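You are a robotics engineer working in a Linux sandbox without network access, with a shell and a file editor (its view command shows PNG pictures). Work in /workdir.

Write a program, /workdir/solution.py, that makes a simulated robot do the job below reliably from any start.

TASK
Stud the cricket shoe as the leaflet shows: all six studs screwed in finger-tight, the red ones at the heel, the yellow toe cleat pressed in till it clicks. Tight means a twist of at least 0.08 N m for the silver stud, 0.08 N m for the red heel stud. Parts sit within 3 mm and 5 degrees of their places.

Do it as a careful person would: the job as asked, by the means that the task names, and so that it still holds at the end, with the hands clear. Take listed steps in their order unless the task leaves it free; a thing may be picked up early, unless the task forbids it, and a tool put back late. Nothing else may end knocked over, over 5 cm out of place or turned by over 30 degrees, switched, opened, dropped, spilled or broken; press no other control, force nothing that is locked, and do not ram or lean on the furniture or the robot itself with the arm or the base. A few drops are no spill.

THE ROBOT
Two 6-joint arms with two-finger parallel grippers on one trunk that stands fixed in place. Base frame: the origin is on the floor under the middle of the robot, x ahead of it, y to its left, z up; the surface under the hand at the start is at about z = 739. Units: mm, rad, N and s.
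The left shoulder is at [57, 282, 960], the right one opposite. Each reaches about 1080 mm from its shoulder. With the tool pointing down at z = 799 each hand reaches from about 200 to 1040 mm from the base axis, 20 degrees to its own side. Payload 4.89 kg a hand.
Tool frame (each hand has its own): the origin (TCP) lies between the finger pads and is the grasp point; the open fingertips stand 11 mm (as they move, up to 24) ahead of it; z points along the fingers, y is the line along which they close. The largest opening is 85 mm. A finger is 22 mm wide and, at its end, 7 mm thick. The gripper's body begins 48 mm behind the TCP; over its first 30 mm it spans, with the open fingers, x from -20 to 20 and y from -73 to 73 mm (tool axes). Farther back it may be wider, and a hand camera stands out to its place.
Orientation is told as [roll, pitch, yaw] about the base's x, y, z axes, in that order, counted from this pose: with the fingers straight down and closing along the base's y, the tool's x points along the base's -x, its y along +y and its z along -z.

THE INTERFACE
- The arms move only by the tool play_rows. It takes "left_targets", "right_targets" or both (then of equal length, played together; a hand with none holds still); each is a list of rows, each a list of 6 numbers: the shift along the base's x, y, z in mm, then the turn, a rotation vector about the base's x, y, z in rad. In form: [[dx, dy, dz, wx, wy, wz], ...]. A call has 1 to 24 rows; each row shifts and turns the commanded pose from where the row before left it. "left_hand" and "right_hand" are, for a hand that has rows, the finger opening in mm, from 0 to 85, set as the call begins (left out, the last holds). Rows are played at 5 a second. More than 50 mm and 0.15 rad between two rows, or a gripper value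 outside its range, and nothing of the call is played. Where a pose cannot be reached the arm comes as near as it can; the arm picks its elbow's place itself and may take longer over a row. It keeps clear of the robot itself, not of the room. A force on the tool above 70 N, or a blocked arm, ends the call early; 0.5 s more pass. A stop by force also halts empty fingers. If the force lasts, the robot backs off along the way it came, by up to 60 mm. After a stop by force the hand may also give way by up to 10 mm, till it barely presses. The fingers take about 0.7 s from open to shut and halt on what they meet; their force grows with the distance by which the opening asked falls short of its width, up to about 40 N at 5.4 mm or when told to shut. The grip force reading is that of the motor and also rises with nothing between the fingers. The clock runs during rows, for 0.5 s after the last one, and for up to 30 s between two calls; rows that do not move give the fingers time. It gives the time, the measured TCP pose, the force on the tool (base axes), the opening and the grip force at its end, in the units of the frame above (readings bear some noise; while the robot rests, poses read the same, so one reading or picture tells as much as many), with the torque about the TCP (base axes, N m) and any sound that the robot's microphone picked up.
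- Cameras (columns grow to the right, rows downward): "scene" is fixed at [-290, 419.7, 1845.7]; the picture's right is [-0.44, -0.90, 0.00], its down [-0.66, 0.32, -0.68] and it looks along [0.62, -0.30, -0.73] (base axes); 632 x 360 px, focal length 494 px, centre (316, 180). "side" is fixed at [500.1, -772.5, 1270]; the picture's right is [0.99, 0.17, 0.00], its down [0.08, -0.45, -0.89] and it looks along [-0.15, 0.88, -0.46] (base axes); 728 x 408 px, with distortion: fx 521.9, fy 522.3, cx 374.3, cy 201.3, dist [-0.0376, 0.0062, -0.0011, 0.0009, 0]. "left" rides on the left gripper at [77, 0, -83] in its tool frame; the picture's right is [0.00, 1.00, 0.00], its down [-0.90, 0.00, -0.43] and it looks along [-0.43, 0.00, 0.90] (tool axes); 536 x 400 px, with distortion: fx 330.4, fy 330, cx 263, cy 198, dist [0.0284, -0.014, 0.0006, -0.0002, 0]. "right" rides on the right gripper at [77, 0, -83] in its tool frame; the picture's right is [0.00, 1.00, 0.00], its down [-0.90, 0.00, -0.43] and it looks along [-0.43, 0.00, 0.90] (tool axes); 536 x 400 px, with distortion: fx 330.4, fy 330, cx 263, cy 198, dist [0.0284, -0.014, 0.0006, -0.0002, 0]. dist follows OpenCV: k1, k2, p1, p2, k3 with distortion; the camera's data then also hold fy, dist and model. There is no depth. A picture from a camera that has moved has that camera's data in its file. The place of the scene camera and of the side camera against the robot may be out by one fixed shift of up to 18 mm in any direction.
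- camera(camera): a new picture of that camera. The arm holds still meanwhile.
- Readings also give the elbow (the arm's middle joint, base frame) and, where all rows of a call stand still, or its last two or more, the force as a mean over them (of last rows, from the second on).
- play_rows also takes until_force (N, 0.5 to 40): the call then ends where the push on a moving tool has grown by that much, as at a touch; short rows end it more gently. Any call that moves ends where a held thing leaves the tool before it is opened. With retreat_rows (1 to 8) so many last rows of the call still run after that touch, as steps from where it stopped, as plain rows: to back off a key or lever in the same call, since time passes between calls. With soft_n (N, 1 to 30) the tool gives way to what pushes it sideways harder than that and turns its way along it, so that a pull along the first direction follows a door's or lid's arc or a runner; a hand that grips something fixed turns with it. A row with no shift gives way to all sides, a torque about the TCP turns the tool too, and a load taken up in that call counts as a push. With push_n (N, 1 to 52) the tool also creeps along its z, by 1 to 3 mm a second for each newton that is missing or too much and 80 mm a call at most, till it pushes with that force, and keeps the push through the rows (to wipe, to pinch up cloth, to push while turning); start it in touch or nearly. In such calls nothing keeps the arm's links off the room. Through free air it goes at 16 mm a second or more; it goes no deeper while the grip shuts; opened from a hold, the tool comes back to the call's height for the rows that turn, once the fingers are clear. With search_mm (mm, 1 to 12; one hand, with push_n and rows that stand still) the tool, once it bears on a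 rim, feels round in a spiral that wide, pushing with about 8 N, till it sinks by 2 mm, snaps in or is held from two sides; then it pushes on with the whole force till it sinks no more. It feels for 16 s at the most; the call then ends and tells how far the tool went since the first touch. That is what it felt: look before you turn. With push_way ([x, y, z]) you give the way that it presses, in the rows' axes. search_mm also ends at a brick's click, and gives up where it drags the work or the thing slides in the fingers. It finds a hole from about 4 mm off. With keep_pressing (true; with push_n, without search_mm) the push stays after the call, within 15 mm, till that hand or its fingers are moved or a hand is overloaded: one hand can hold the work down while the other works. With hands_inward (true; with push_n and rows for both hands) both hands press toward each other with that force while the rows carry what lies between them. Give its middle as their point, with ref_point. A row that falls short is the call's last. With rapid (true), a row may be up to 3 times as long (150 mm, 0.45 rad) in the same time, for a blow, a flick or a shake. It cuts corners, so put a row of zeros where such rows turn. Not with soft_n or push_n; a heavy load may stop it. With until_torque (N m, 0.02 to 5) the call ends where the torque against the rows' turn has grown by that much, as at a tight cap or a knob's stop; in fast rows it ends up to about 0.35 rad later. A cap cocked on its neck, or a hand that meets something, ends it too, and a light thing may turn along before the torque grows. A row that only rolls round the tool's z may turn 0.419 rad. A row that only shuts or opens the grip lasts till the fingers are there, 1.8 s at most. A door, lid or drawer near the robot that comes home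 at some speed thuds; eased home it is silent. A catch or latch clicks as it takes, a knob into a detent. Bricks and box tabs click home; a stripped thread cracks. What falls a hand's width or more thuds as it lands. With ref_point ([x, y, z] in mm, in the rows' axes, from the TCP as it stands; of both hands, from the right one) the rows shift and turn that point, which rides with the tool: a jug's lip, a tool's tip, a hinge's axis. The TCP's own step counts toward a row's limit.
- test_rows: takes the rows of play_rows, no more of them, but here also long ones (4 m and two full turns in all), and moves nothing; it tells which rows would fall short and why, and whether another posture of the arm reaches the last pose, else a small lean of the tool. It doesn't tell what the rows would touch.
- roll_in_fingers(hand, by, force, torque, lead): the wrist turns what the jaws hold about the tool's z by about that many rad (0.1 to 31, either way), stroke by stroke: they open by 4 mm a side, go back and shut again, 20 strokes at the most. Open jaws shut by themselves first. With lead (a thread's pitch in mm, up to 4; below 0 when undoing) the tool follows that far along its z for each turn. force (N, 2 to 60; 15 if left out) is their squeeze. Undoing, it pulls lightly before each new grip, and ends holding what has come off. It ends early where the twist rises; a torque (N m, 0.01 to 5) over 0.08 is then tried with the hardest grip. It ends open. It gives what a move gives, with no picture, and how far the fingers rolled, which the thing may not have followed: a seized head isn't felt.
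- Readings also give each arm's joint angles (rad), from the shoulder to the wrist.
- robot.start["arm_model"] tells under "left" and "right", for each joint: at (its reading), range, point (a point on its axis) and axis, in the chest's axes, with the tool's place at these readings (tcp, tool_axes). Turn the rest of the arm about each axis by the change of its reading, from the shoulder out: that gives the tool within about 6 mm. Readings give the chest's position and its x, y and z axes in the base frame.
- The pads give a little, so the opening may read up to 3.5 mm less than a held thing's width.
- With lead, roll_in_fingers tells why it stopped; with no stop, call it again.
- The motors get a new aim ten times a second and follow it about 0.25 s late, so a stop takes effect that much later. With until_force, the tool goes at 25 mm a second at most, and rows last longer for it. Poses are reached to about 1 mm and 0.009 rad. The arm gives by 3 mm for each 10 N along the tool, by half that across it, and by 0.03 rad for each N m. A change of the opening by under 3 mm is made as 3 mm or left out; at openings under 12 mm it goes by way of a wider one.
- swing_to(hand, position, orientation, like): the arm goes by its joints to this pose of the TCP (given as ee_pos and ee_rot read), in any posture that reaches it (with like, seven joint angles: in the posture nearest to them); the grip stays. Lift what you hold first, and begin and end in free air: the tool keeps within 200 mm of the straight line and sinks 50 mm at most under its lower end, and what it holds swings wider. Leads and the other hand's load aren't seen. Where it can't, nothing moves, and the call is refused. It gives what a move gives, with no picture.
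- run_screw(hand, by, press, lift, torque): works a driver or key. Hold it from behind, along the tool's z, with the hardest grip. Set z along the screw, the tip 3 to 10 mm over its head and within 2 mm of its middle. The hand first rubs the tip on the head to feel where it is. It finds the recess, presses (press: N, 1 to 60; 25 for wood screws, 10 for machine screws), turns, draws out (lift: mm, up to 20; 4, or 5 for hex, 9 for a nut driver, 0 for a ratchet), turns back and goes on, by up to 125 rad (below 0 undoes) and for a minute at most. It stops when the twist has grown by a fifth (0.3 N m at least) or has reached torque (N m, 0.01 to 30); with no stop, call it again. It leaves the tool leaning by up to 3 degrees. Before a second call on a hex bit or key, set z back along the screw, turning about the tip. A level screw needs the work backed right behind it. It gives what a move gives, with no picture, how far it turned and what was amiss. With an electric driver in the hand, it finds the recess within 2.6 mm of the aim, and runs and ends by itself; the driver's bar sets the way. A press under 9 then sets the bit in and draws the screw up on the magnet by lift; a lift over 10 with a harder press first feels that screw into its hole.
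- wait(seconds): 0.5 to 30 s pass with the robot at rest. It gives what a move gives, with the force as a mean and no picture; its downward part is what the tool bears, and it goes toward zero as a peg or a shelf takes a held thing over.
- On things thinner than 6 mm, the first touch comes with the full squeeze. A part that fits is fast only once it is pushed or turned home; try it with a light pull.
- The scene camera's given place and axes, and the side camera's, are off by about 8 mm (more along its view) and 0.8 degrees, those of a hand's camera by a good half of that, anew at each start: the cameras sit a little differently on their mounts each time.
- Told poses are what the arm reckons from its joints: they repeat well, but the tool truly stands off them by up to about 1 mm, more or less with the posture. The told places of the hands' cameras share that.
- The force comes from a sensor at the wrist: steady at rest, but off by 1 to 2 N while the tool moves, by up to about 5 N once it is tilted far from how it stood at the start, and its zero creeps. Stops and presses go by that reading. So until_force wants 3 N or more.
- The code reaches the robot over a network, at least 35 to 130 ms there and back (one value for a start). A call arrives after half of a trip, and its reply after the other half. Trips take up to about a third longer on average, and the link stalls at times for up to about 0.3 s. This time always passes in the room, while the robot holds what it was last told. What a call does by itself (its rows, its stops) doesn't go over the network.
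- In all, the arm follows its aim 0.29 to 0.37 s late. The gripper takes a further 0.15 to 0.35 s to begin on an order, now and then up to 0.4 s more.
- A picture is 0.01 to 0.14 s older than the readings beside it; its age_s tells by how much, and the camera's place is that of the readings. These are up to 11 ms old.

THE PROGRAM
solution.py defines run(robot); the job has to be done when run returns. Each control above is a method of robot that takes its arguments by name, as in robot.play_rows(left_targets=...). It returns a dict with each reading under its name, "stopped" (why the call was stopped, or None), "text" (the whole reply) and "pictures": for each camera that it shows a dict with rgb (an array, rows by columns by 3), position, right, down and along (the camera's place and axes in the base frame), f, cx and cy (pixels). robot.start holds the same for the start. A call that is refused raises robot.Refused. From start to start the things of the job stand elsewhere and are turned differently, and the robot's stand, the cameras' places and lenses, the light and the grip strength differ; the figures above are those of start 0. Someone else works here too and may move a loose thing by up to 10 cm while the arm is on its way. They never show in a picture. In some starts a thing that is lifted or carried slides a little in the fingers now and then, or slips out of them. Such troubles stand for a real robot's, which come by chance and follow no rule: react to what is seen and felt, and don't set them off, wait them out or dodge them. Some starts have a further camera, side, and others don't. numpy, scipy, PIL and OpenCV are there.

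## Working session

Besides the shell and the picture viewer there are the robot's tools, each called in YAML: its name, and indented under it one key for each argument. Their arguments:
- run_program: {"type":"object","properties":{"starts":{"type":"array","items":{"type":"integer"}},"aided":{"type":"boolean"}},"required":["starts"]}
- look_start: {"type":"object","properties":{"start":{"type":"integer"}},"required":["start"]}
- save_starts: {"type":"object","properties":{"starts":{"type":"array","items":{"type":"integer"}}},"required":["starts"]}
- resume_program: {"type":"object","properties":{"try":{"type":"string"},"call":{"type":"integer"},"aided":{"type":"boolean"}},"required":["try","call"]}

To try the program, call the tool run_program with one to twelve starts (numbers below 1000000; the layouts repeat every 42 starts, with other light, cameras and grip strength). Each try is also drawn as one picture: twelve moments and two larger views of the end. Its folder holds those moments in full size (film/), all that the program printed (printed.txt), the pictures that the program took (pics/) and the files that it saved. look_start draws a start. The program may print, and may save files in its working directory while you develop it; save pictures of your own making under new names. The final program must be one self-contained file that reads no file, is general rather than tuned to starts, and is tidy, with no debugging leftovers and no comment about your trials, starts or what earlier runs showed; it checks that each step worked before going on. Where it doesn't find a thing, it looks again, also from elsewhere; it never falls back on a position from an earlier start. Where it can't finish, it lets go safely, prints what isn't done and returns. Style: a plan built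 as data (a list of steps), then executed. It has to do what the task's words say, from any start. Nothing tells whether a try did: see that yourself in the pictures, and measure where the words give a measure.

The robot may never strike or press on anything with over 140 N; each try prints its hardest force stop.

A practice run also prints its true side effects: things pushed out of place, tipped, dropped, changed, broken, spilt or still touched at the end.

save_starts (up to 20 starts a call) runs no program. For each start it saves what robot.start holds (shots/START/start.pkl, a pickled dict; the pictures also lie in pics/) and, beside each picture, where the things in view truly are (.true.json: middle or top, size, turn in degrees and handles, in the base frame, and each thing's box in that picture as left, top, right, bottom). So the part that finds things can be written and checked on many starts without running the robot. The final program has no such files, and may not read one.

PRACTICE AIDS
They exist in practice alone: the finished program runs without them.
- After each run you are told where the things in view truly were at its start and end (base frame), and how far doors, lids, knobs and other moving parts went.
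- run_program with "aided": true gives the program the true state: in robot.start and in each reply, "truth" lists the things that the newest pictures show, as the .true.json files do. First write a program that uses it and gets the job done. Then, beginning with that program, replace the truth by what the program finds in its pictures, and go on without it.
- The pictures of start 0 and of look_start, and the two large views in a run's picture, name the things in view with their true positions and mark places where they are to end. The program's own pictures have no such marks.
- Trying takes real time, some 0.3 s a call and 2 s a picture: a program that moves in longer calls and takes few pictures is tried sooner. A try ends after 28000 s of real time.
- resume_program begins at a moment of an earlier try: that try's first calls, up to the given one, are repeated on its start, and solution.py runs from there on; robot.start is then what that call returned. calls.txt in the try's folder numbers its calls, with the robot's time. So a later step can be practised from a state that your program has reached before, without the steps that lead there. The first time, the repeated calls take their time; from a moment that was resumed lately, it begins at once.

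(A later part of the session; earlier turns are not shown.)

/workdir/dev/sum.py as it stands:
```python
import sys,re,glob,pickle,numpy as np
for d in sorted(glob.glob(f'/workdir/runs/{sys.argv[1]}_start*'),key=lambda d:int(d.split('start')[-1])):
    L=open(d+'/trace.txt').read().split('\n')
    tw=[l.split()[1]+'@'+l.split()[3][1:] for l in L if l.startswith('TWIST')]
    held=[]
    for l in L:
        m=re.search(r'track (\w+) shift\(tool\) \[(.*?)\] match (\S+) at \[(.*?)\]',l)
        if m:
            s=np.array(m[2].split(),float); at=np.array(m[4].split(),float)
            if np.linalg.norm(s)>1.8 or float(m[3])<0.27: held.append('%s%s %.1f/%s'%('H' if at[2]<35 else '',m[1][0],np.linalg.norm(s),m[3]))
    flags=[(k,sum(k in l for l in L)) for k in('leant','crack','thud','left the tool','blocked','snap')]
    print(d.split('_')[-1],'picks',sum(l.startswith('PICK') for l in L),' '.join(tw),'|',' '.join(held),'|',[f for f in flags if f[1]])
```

run_program:
  starts: [6,12,13,14,15,16,17,18,19,20]
  aided: true

```text
start 6: the program ran to its end; ended at 1694 s after 769 calls; force stops 0; side effects: none; picture: runs/024_start6/film.png
truly, at the start (base frame, mm): silver stud middle [339.0, 219.0, 743.0], turned -167.0 degrees; silver stud middle [296.0, -16.0, 743.0], turned 48.0 degrees; silver stud middle [413.0, -98.0, 743.0], turned 24.0 degrees; silver stud middle [311.0, -238.0, 743.0], turned 85.0 degrees; red heel stud middle [304.0, 110.0, 741.0], turned 29.0 degrees; red heel stud middle [420.0, -168.0, 741.0], turned -124.0 degrees; yellow toe cleat middle [425.0, 88.0, 740.0], turned 51.0 degrees; long air duct middle [557.0, 361.0, 793.0], turned -87.0 degrees; stud leaflet middle [778.0, -67.0, 866.0], turned -81.0 degrees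; orange nozzle middle [430.0, 366.0, 777.0], turned -92.0 degrees; black riser middle [413.0, -340.0, 754.0], turned -86.0 degrees; dark side brush middle [534.0, -374.0, 749.0], turned -90.0 degrees; short air duct middle [557.0, 291.0, 766.0], turned -87.0 degrees; orange nozzle middle [385.0, 291.0, 777.0], turned -92.0 degrees; long stud block middle [343.0, -130.0, 742.0], turned -90.0 degrees; orange clamp knob middle [323.0, -350.0, 741.0], turned -90.0 degrees
truly, at the end (base frame, mm): silver stud middle [514.0, -94.0, 909.0], turned -37.0 degrees; silver stud middle [458.0, -46.0, 909.0], turned -159.0 degrees; silver stud middle [519.0, -46.0, 909.0], turned -152.0 degrees; silver stud middle [460.0, -94.0, 909.0], turned -39.0 degrees; red heel stud middle [510.0, 71.0, 912.0], turned -26.0 degrees; red heel stud middle [464.0, 71.0, 912.0], turned 39.0 degrees; yellow toe cleat middle [486.0, -137.0, 909.0], turned -101.0 degrees; orange nozzle middle [430.0, 366.0, 777.0], turned -92.0 degrees
red stud in the far heel socket: no red part is where one was seen.
red stud in the far heel socket: the fingers missed the red part.
red stud in the near heel socket: no red part is where one was seen.
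yellow cleat in the toe socket: the right hand was stopped: stopped in row 7 (right hand): the held thing left the tool.
The shoe is studded.

start 12: the program ran to its end; ended at 1548 s after 680 calls; force stops 0; side effects: none; picture: runs/024_start12/film.png
truly, at the start (base frame, mm): silver stud middle [348.0, 102.0, 751.0], turned -90.0 degrees; silver stud middle [390.0, -124.0, 751.0], turned 107.0 degrees; silver stud middle [260.0, -180.0, 751.0], turned 135.0 degrees; silver stud middle [420.0, -295.0, 751.0], turned -63.0 degrees; red heel stud middle [387.0, -16.0, 749.0], turned -144.0 degrees; red heel stud middle [329.0, -297.0, 749.0], turned -170.0 degrees; yellow toe cleat middle [374.0, -87.0, 748.0], turned 167.0 degrees; orange nozzle middle [366.0, 165.0, 785.0], turned -92.0 degrees; long air duct middle [537.0, 235.0, 801.0], turned -87.0 degrees; dark side brush middle [514.0, -500.0, 757.0], turned -90.0 degrees; orange nozzle middle [410.0, 240.0, 785.0], turned -92.0 degrees; short air duct middle [537.0, 165.0, 774.0], turned -87.0 degrees
truly, at the end (base frame, mm): silver stud middle [440.0, -220.0, 917.0], turned -50.0 degrees; silver stud middle [438.0, -172.0, 917.0], turned -168.0 degrees; silver stud middle [499.0, -172.0, 917.0], turned -43.0 degrees; silver stud middle [494.0, -220.0, 917.0], turned -167.0 degrees; red heel stud middle [491.0, -55.0, 920.0], turned 84.0 degrees; red heel stud middle [445.0, -55.0, 920.0], turned -158.0 degrees; yellow toe cleat middle [466.0, -263.0, 917.0], turned 52.0 degrees; black riser middle [394.0, -465.0, 762.0], turned -86.0 degrees; charcoal filter middle [317.0, 465.0, 766.0], turned -86.0 degrees; boot warmer base middle [482.0, 405.0, 769.0], turned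 -90.0 degrees
red stud in the near heel socket: the red part has moved.
red stud in the near heel socket: the red part has moved.
red stud in the near heel socket: the red part has moved.
red stud in the near heel socket: the red part has moved.
The shoe is studded.

start 13: the program ran to its end; ended at 1580 s after 730 calls; force stops 0; side effects: none; picture: runs/024_start13/film.png
truly, at the start (base frame, mm): silver stud middle [401.0, 214.0, 743.0], turned 164.0 degrees; silver stud middle [472.0, -27.0, 743.0], turned 49.0 degrees; silver stud middle [358.0, -77.0, 743.0], turned -11.0 degrees; silver stud middle [308.0, -117.0, 743.0], turned 1.0 degrees; red heel stud middle [347.0, 101.0, 741.0], turned -18.0 degrees; red heel stud middle [571.0, -187.0, 744.0], turned 12.0 degrees; yellow toe cleat middle [387.0, -32.0, 741.0], turned -140.0 degrees; orange nozzle middle [468.0, 300.0, 777.0], turned -96.0 degrees; stud leaflet middle [740.0, -73.0, 866.0], turned -97.0 degrees; orange nozzle middle [518.0, 372.0, 777.0], turned -96.0 degrees; long stud block middle [524.0, -179.0, 742.0], turned -115.0 degrees; long air duct middle [644.0, 358.0, 794.0], turned -91.0 degrees; short air duct middle [639.0, 288.0, 766.0], turned -91.0 degrees; black riser middle [452.0, -330.0, 755.0], turned -90.0 degrees; dark side brush middle [569.0, -373.0, 749.0], turned -94.0 degrees; short stud block middle [414.0, 41.0, 742.0], turned -88.0 degrees
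truly, at the end (base frame, mm): silver stud middle [577.0, -45.0, 909.0], turned -90.0 degrees; silver stud middle [515.0, -89.0, 909.0], turned 82.0 degrees; silver stud middle [517.0, -41.0, 909.0], turned 87.0 degrees; silver stud middle [569.0, -93.0, 909.0], turned -155.0 degrees; red heel stud middle [577.0, 72.0, 912.0], turned 37.0 degrees; red heel stud middle [531.0, 75.0, 912.0], turned 157.0 degrees; yellow toe cleat middle [538.0, -134.0, 909.0], turned -123.0 degrees; flat tread brush middle [362.0, -465.0, 753.0], turned -96.0 degrees
red stud in the far heel socket: the left hand was stopped: stopped in row 18 (left hand): the held thing left the tool.
red stud in the near heel socket: the right hand was stopped: stopped in row 6 (right hand): the held thing left the tool.
The shoe is studded.

start 14: the program ran to its end; ended at 840 s after 413 calls; force stops 0; side effects: none; picture: runs/024_start14/film.png
truly, at the start (base frame, mm): silver stud middle [420.0, 139.0, 755.0], turned 71.0 degrees; silver stud middle [372.0, -44.0, 755.0], turned 60.0 degrees; silver stud middle [297.0, -155.0, 755.0], turned 40.0 degrees; silver stud middle [405.0, -295.0, 755.0], turned 155.0 degrees; red heel stud middle [433.0, 55.0, 753.0], turned 162.0 degrees; red heel stud middle [310.0, -199.0, 753.0], turned 29.0 degrees; yellow toe cleat middle [345.0, 37.0, 752.0], turned -163.0 degrees; black riser middle [443.0, -375.0, 766.0], turned -88.0 degrees; dark side brush middle [562.0, -415.0, 761.0], turned -92.0 degrees; long stud block middle [381.0, -163.0, 754.0], turned -92.0 degrees; orange clamp knob middle [353.0, -382.0, 753.0], turned -92.0 degrees; stud leaflet middle [758.0, -26.0, 877.0], turned -110.0 degrees; orange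 nozzle middle [438.0, 256.0, 789.0], turned -94.0 degrees; long air duct middle [612.0, 319.0, 805.0], turned -89.0 degrees; short air duct middle [610.0, 249.0, 778.0], turned -89.0 degrees; orange nozzle middle [486.0, 329.0, 789.0], turned -94.0 degrees
truly, at the end (base frame, mm): silver stud middle [498.0, -84.0, 921.0], turned 143.0 degrees; silver stud middle [349.0, 18.0, 753.0], turned 160.0 degrees; silver stud middle [553.0, -134.0, 921.0], turned -158.0 degrees; silver stud middle [559.0, -86.0, 921.0], turned -35.0 degrees; red heel stud middle [433.0, 55.0, 753.0], turned 162.0 degrees; red heel stud middle [310.0, -199.0, 753.0], turned 29.0 degrees; yellow toe cleat middle [345.0, 37.0, 752.0], turned -163.0 degrees; charcoal filter middle [400.0, 557.0, 770.0], turned -88.0 degrees; flat tread brush middle [358.0, -513.0, 765.0], turned -94.0 degrees; filter hood middle [396.0, 437.0, 755.0], turned -92.0 degrees
silver stud in the near ball socket: the fingers missed the silver part.
silver stud in the near front socket: no silver part is where one was seen.
silver stud in the near front socket: the left hand was stopped: stopped in row 7 (left hand): the held thing left the tool.
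silver stud in the near front socket: no hand can get at the silver part.
Not done: set a silver stud in the near front socket; tighten the near front stud; inspect the near front stud; set a red stud in

start 15: the program ran to its end; ended at 1543 s after 874 calls; force stops 0; side effects: none; picture: runs/024_start15/film.png
truly, at the start (base frame, mm): silver stud middle [747.0, 137.0, 740.0], turned -10.0 degrees; silver stud middle [809.0, -95.0, 740.0], turned 148.0 degrees; silver stud middle [731.0, -139.0, 752.0], turned -71.0 degrees; silver stud middle [774.0, -290.0, 740.0], turned -81.0 degrees; red heel stud middle [721.0, 36.0, 755.0], turned -58.0 degrees; red heel stud middle [653.0, -221.0, 738.0], turned 111.0 degrees; yellow toe cleat middle [709.0, -6.0, 738.0], turned -162.0 degrees; orange nozzle middle [728.0, 249.0, 774.0], turned -85.0 degrees; orange nozzle middle [764.0, 329.0, 774.0], turned -85.0 degrees; filter hood middle [659.0, 422.0, 741.0], turned -83.0 degrees; long stud block middle [738.0, -160.0, 739.0], turned -71.0 degrees
truly, at the end (base frame, mm): silver stud middle [900.0, -70.0, 907.0], turned 79.0 degrees; silver stud middle [840.0, -77.0, 907.0], turned -91.0 degrees; silver stud middle [901.0, -118.0, 907.0], turned 50.0 degrees; silver stud middle [848.0, -125.0, 907.0], turned -108.0 degrees; red heel stud middle [833.0, 40.0, 909.0], turned 163.0 degrees; red heel stud middle [878.0, 45.0, 909.0], turned -91.0 degrees; yellow toe cleat middle [879.0, -164.0, 906.0], turned -43.0 degrees
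silver stud in the far front socket: the fingers missed the silver part.
silver stud in the near front socket: no silver part is where one was seen.
The shoe is studded.

start 16: the program ran to its end; ended at 1434 s after 659 calls; force stops 0; side effects: none; picture: runs/024_start16/film.png
truly, at the start (base frame, mm): silver stud middle [282.0, 209.0, 757.0], turned 152.0 degrees; silver stud middle [260.0, -65.0, 757.0], turned 5.0 degrees; silver stud middle [373.0, -131.0, 757.0], turned -98.0 degrees; silver stud middle [253.0, -233.0, 757.0], turned -8.0 degrees; red heel stud middle [303.0, 85.0, 755.0], turned -19.0 degrees; red heel stud middle [267.0, -171.0, 755.0], turned -62.0 degrees; yellow toe cleat middle [382.0, 44.0, 755.0], turned 96.0 degrees; long air duct middle [570.0, 346.0, 808.0], turned -90.0 degrees; orange nozzle middle [444.0, 358.0, 791.0], turned -95.0 degrees; orange nozzle middle [395.0, 285.0, 791.0], turned -95.0 degrees; short air duct middle [567.0, 276.0, 780.0], turned -90.0 degrees; boot warmer base middle [524.0, 519.0, 775.0], turned -93.0 degrees; filter hood middle [356.0, 467.0, 758.0], turned -93.0 degrees; short stud block middle [342.0, 97.0, 756.0], turned -93.0 degrees
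truly, at the end (base frame, mm): silver stud middle [511.0, -58.0, 924.0], turned -96.0 degrees; silver stud middle [450.0, -55.0, 924.0], turned 84.0 degrees; silver stud middle [450.0, -103.0, 924.0], turned 141.0 degrees; silver stud middle [504.0, -106.0, 924.0], turned -160.0 degrees; red heel stud middle [463.0, 61.0, 926.0], turned -83.0 degrees; red heel stud middle [509.0, 59.0, 926.0], turned -85.0 degrees; yellow toe cleat middle [473.0, -147.0, 923.0], turned -134.0 degrees; orange nozzle middle [444.0, 358.0, 791.0], turned -95.0 degrees; charcoal filter middle [362.0, 587.0, 772.0], turned -89.0 degrees; flat tread brush middle [304.0, -481.0, 767.0], turned -95.0 degrees; filter hood middle [356.0, 467.0, 758.0], turned -93.0 degrees; boot warmer base middle [524.0, 519.0, 775.0], turned -93.0 degrees
silver stud in the near front socket: no silver part is where one was seen.
silver stud in the near front socket: no hand can get at the silver part.
silver stud in the near front socket: the fingers missed the silver part.
The shoe is studded.

start 17: the program ran to its end; ended at 1672 s after 955 calls; force stops 0; side effects: none; picture: runs/024_start17/film.png
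truly, at the start (base frame, mm): silver stud middle [805.0, 123.0, 754.0], turned -50.0 degrees; silver stud middle [808.0, -54.0, 754.0], turned 173.0 degrees; silver stud middle [775.0, -114.0, 754.0], turned 24.0 degrees; silver stud middle [653.0, -248.0, 754.0], turned 37.0 degrees; red heel stud middle [680.0, 81.0, 752.0], turned 88.0 degrees; red heel stud middle [760.0, -165.0, 752.0], turned 58.0 degrees; yellow toe cleat middle [763.0, 62.0, 751.0], turned 103.0 degrees; orange nozzle middle [790.0, 291.0, 788.0], turned -96.0 degrees; orange clamp knob middle [684.0, -344.0, 752.0], turned -94.0 degrees
truly, at the end (base frame, mm): silver stud middle [891.0, -102.0, 920.0], turned -71.0 degrees; silver stud middle [838.0, -98.0, 920.0], turned 12.0 degrees; silver stud middle [839.0, -50.0, 920.0], turned 82.0 degrees; silver stud middle [900.0, -54.0, 920.0], turned 146.0 degrees; red heel stud middle [899.0, 63.0, 923.0], turned 158.0 degrees; red heel stud middle [854.0, 66.0, 923.0], turned -82.0 degrees; yellow toe cleat middle [861.0, -143.0, 920.0], turned -72.0 degrees
The shoe is studded.

start 18: the program ran to its end; ended at 614 s after 298 calls; force stops 0; side effects: none; picture: runs/024_start18/film.png
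truly, at the start (base frame, mm): silver stud middle [598.0, 116.0, 752.0], turned 124.0 degrees; silver stud middle [518.0, -11.0, 750.0], turned 84.0 degrees; silver stud middle [443.0, -122.0, 752.0], turned 107.0 degrees; silver stud middle [458.0, -268.0, 752.0], turned 59.0 degrees; red heel stud middle [484.0, 143.0, 750.0], turned 4.0 degrees; red heel stud middle [563.0, -162.0, 750.0], turned 102.0 degrees; yellow toe cleat middle [497.0, 0.0, 749.0], turned 60.0 degrees; orange nozzle middle [605.0, 291.0, 786.0], turned -98.0 degrees; orange nozzle middle [658.0, 360.0, 786.0], turned -98.0 degrees; long air duct middle [784.0, 341.0, 802.0], turned -93.0 degrees; short air duct middle [776.0, 271.0, 775.0], turned -93.0 degrees; long stud block middle [501.0, -130.0, 751.0], turned -97.0 degrees; black riser middle [561.0, -339.0, 763.0], turned -92.0 degrees; filter hood middle [577.0, 475.0, 752.0], turned -96.0 degrees; short stud block middle [558.0, 73.0, 751.0], turned -100.0 degrees; orange clamp knob middle [470.0, -339.0, 750.0], turned -96.0 degrees
truly, at the end (base frame, mm): silver stud middle [598.0, 116.0, 752.0], turned 124.0 degrees; silver stud middle [639.0, -53.0, 923.0], turned 34.0 degrees; silver stud middle [689.0, -107.0, 918.0], turned 30.0 degrees; silver stud middle [699.0, -60.0, 918.0], turned -87.0 degrees; red heel stud middle [484.0, 143.0, 750.0], turned 4.0 degrees; red heel stud middle [563.0, -162.0, 750.0], turned 102.0 degrees; yellow toe cleat middle [497.0, 0.0, 749.0], turned 60.0 degrees; flat tread brush middle [466.0, -469.0, 762.0], turned -98.0 degrees
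silver stud in the near ball socket: the left hand was stopped: stopped in row 6 (left hand): the held thing left the tool.
Trying to tighten the near ball stud: the stud is gone from its socket.
Trying to tighten the near ball stud: the stud is gone from its socket.
Trying to tighten the near ball stud: the stud is gone from its socket.
Not done: tighten the near ball stud; inspect the near ball stud; set a silver stud in the near front socket; tighten the near fro

start 19: the program ran to its end; ended at 1295 s after 623 calls; force stops 0; side effects: none; picture: runs/024_start19/film.png
truly, at the start (base frame, mm): silver stud middle [475.0, 79.0, 754.0], turned 157.0 degrees; silver stud middle [310.0, -72.0, 754.0], turned 55.0 degrees; silver stud middle [373.0, -226.0, 754.0], turned -111.0 degrees; silver stud middle [477.0, -223.0, 754.0], turned 180.0 degrees; red heel stud middle [330.0, 35.0, 753.0], turned 20.0 degrees; red heel stud middle [320.0, -199.0, 753.0], turned 29.0 degrees; yellow toe cleat middle [429.0, -6.0, 752.0], turned 122.0 degrees; long stud block middle [408.0, -249.0, 754.0], turned -85.0 degrees; long air duct middle [593.0, 294.0, 805.0], turned -86.0 degrees; orange nozzle middle [423.0, 220.0, 789.0], turned -91.0 degrees; short air duct middle [595.0, 224.0, 778.0], turned -86.0 degrees; black riser middle [465.0, -409.0, 766.0], turned -85.0 degrees; dark side brush middle [586.0, -442.0, 761.0], turned -89.0 degrees; orange nozzle middle [466.0, 296.0, 789.0], turned -91.0 degrees; stud leaflet middle [759.0, -29.0, 877.0], turned -86.0 degrees; orange clamp knob middle [375.0, -422.0, 753.0], turned -89.0 degrees
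truly, at the end (base frame, mm): silver stud middle [503.0, -115.0, 921.0], turned -157.0 degrees; silver stud middle [564.0, -114.0, 921.0], turned -95.0 degrees; silver stud middle [506.0, -163.0, 921.0], turned 17.0 degrees; silver stud middle [560.0, -162.0, 921.0], turned -101.0 degrees; red heel stud middle [507.0, 2.0, 924.0], turned -30.0 degrees; red heel stud middle [553.0, 3.0, 924.0], turned -28.0 degrees; yellow toe cleat middle [533.0, -206.0, 921.0], turned 129.0 degrees; charcoal filter middle [368.0, 519.0, 770.0], turned -85.0 degrees; flat tread brush middle [388.0, -551.0, 765.0], turned -91.0 degrees; black riser middle [465.0, -409.0, 766.0], turned -85.0 degrees
silver stud in the near front socket: no silver part is where one was seen.
The shoe is studded.

start 20: the program ran to its end; ended at 277 s after 138 calls; force stops 0; side effects: none; picture: runs/024_start20/film.png
truly, at the start (base frame, mm): silver stud middle [625.0, 153.0, 745.0], turned -140.0 degrees; silver stud middle [590.0, -88.0, 745.0], turned -111.0 degrees; silver stud middle [602.0, -125.0, 745.0], turned -19.0 degrees; silver stud middle [621.0, -287.0, 745.0], turned -176.0 degrees; red heel stud middle [607.0, 97.0, 743.0], turned -27.0 degrees; red heel stud middle [707.0, -162.0, 743.0], turned 100.0 degrees; yellow toe cleat middle [741.0, 54.0, 743.0], turned -70.0 degrees; long stud block middle [672.0, -156.0, 745.0], turned -92.0 degrees; orange nozzle middle [732.0, 262.0, 780.0], turned -94.0 degrees
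truly, at the end (base frame, mm): silver stud middle [844.0, -128.0, 917.0], turned -6.0 degrees; silver stud middle [590.0, -88.0, 745.0], turned -111.0 degrees; silver stud middle [602.0, -125.0, 745.0], turned -19.0 degrees; silver stud middle [851.0, -80.0, 912.0], turned 74.0 degrees; red heel stud middle [607.0, 97.0, 743.0], turned -27.0 degrees; red heel stud middle [707.0, -162.0, 743.0], turned 100.0 degrees; yellow toe cleat middle [741.0, 54.0, 743.0], turned -70.0 degrees
Trying to tighten the far front stud: the stud is gone from its socket.
Trying to tighten the far front stud: the stud is gone from its socket.
Trying to tighten the far front stud: the stud is gone from its socket.
Not done: tighten the far front stud; inspect the far front stud; set a silver stud in the near ball socket; tighten the near ball
```

```bash
cd /workdir && ls && ls src dev && wc -l src/*.py && python dev/sum.py 024
```

```text
dev
pics
runs
shots
solution.py
src
start0
dev:
ba0.py
build.sh
core.py
data.py
ed.py
hooks.py
lib0.py
mk_close.py
mock.py
mont.py
run1.py
run2.py
run3.py
run4.py
run5.py
run6.py
seg.sh
shoes.py
sum.py
t_cal.py
t_cal2.py
t_carry.py
t_col.py
t_col2.py
t_dims.py
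t_fing.py
t_held.py
t_mc.py
t_plan.py
t_pose.py
t_sur.py
tq.py
tr.sh

src:
a_base.py
b_world.py
c_shoe.py
d_survey.py
e_pose.py
f_plan.py
g_fasten.py
h_job.py
z_run.py
  252 src/a_base.py
  411 src/b_world.py
   95 src/c_shoe.py
  178 src/d_survey.py
  167 src/e_pose.py
  189 src/f_plan.py
  136 src/g_fasten.py
  260 src/h_job.py
   38 src/z_run.py
 1726 total
start6 picks 18 0.3@7.78 0.28@7.77 0.25@7.79 0.25@7.76 0.24@7.79 0.13@7.64 0.28@7.74 | Hr 2.5/0.18 | [('left the tool', 4), ('snap', 1)]
start12 picks 19 0.31@7.77 0.38@7.76 0.29@7.77 0.3@7.77 0.12@7.63 0.29@7.77 0.35@7.77 | r 3.9/0.16 r 1.0/0.15 r 0.7/0.16 r 0.3/0.15 r 0.5/0.14 | [('snap', 1)]
start13 picks 17 0.37@7.77 0.29@7.77 0.31@7.77 0.33@7.78 0.28@7.77 0.28@7.77 | s 1.2/0.25 Hr 2.0/0.16 | [('left the tool', 4), ('snap', 1)]
start14 picks 6 0.32@7.77 0.31@7.78 0.09@7.63 0.22@7.74 | s 0.5/0.25 | [('left the tool', 2)]
start15 picks 13 0.29@7.78 0.22@7.77 0.14@7.42 0.23@7.51 0.27@7.77 0.26@7.79 0.21@7.75 0.27@7.78 | Hs 0.6/0.24 | [('snap', 1)]
start16 picks 15 0.31@7.78 0.11@7.59 0.29@7.76 0.12@7.63 0.3@7.73 0.32@7.79 0.31@7.76 0.29@7.78 |  | [('snap', 1)]
start17 picks 14 0.21@7.74 0.23@9.88 0.21@7.77 0.25@7.77 0.04@7.61 0.09@7.72 0.26@7.75 0.05@7.53 0.24@7.75 | Hs 0.4/0.24 Hs 1.3/0.20 Hs 2.0/0.36 | [('snap', 1)]
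start18 picks 6 0.1@7.63 0.29@7.76 0.27@7.77 | s 0.6/0.22 Hs 1.9/0.36 | [('left the tool', 2)]
start19 picks 14 0.23@7.77 0.12@7.63 0.26@7.79 0.24@7.76 0.27@7.77 0.27@7.78 0.29@7.77 |  | [('snap', 1)]
start20 picks 2 0.09@7.58 0.27@7.77 |  | []
```

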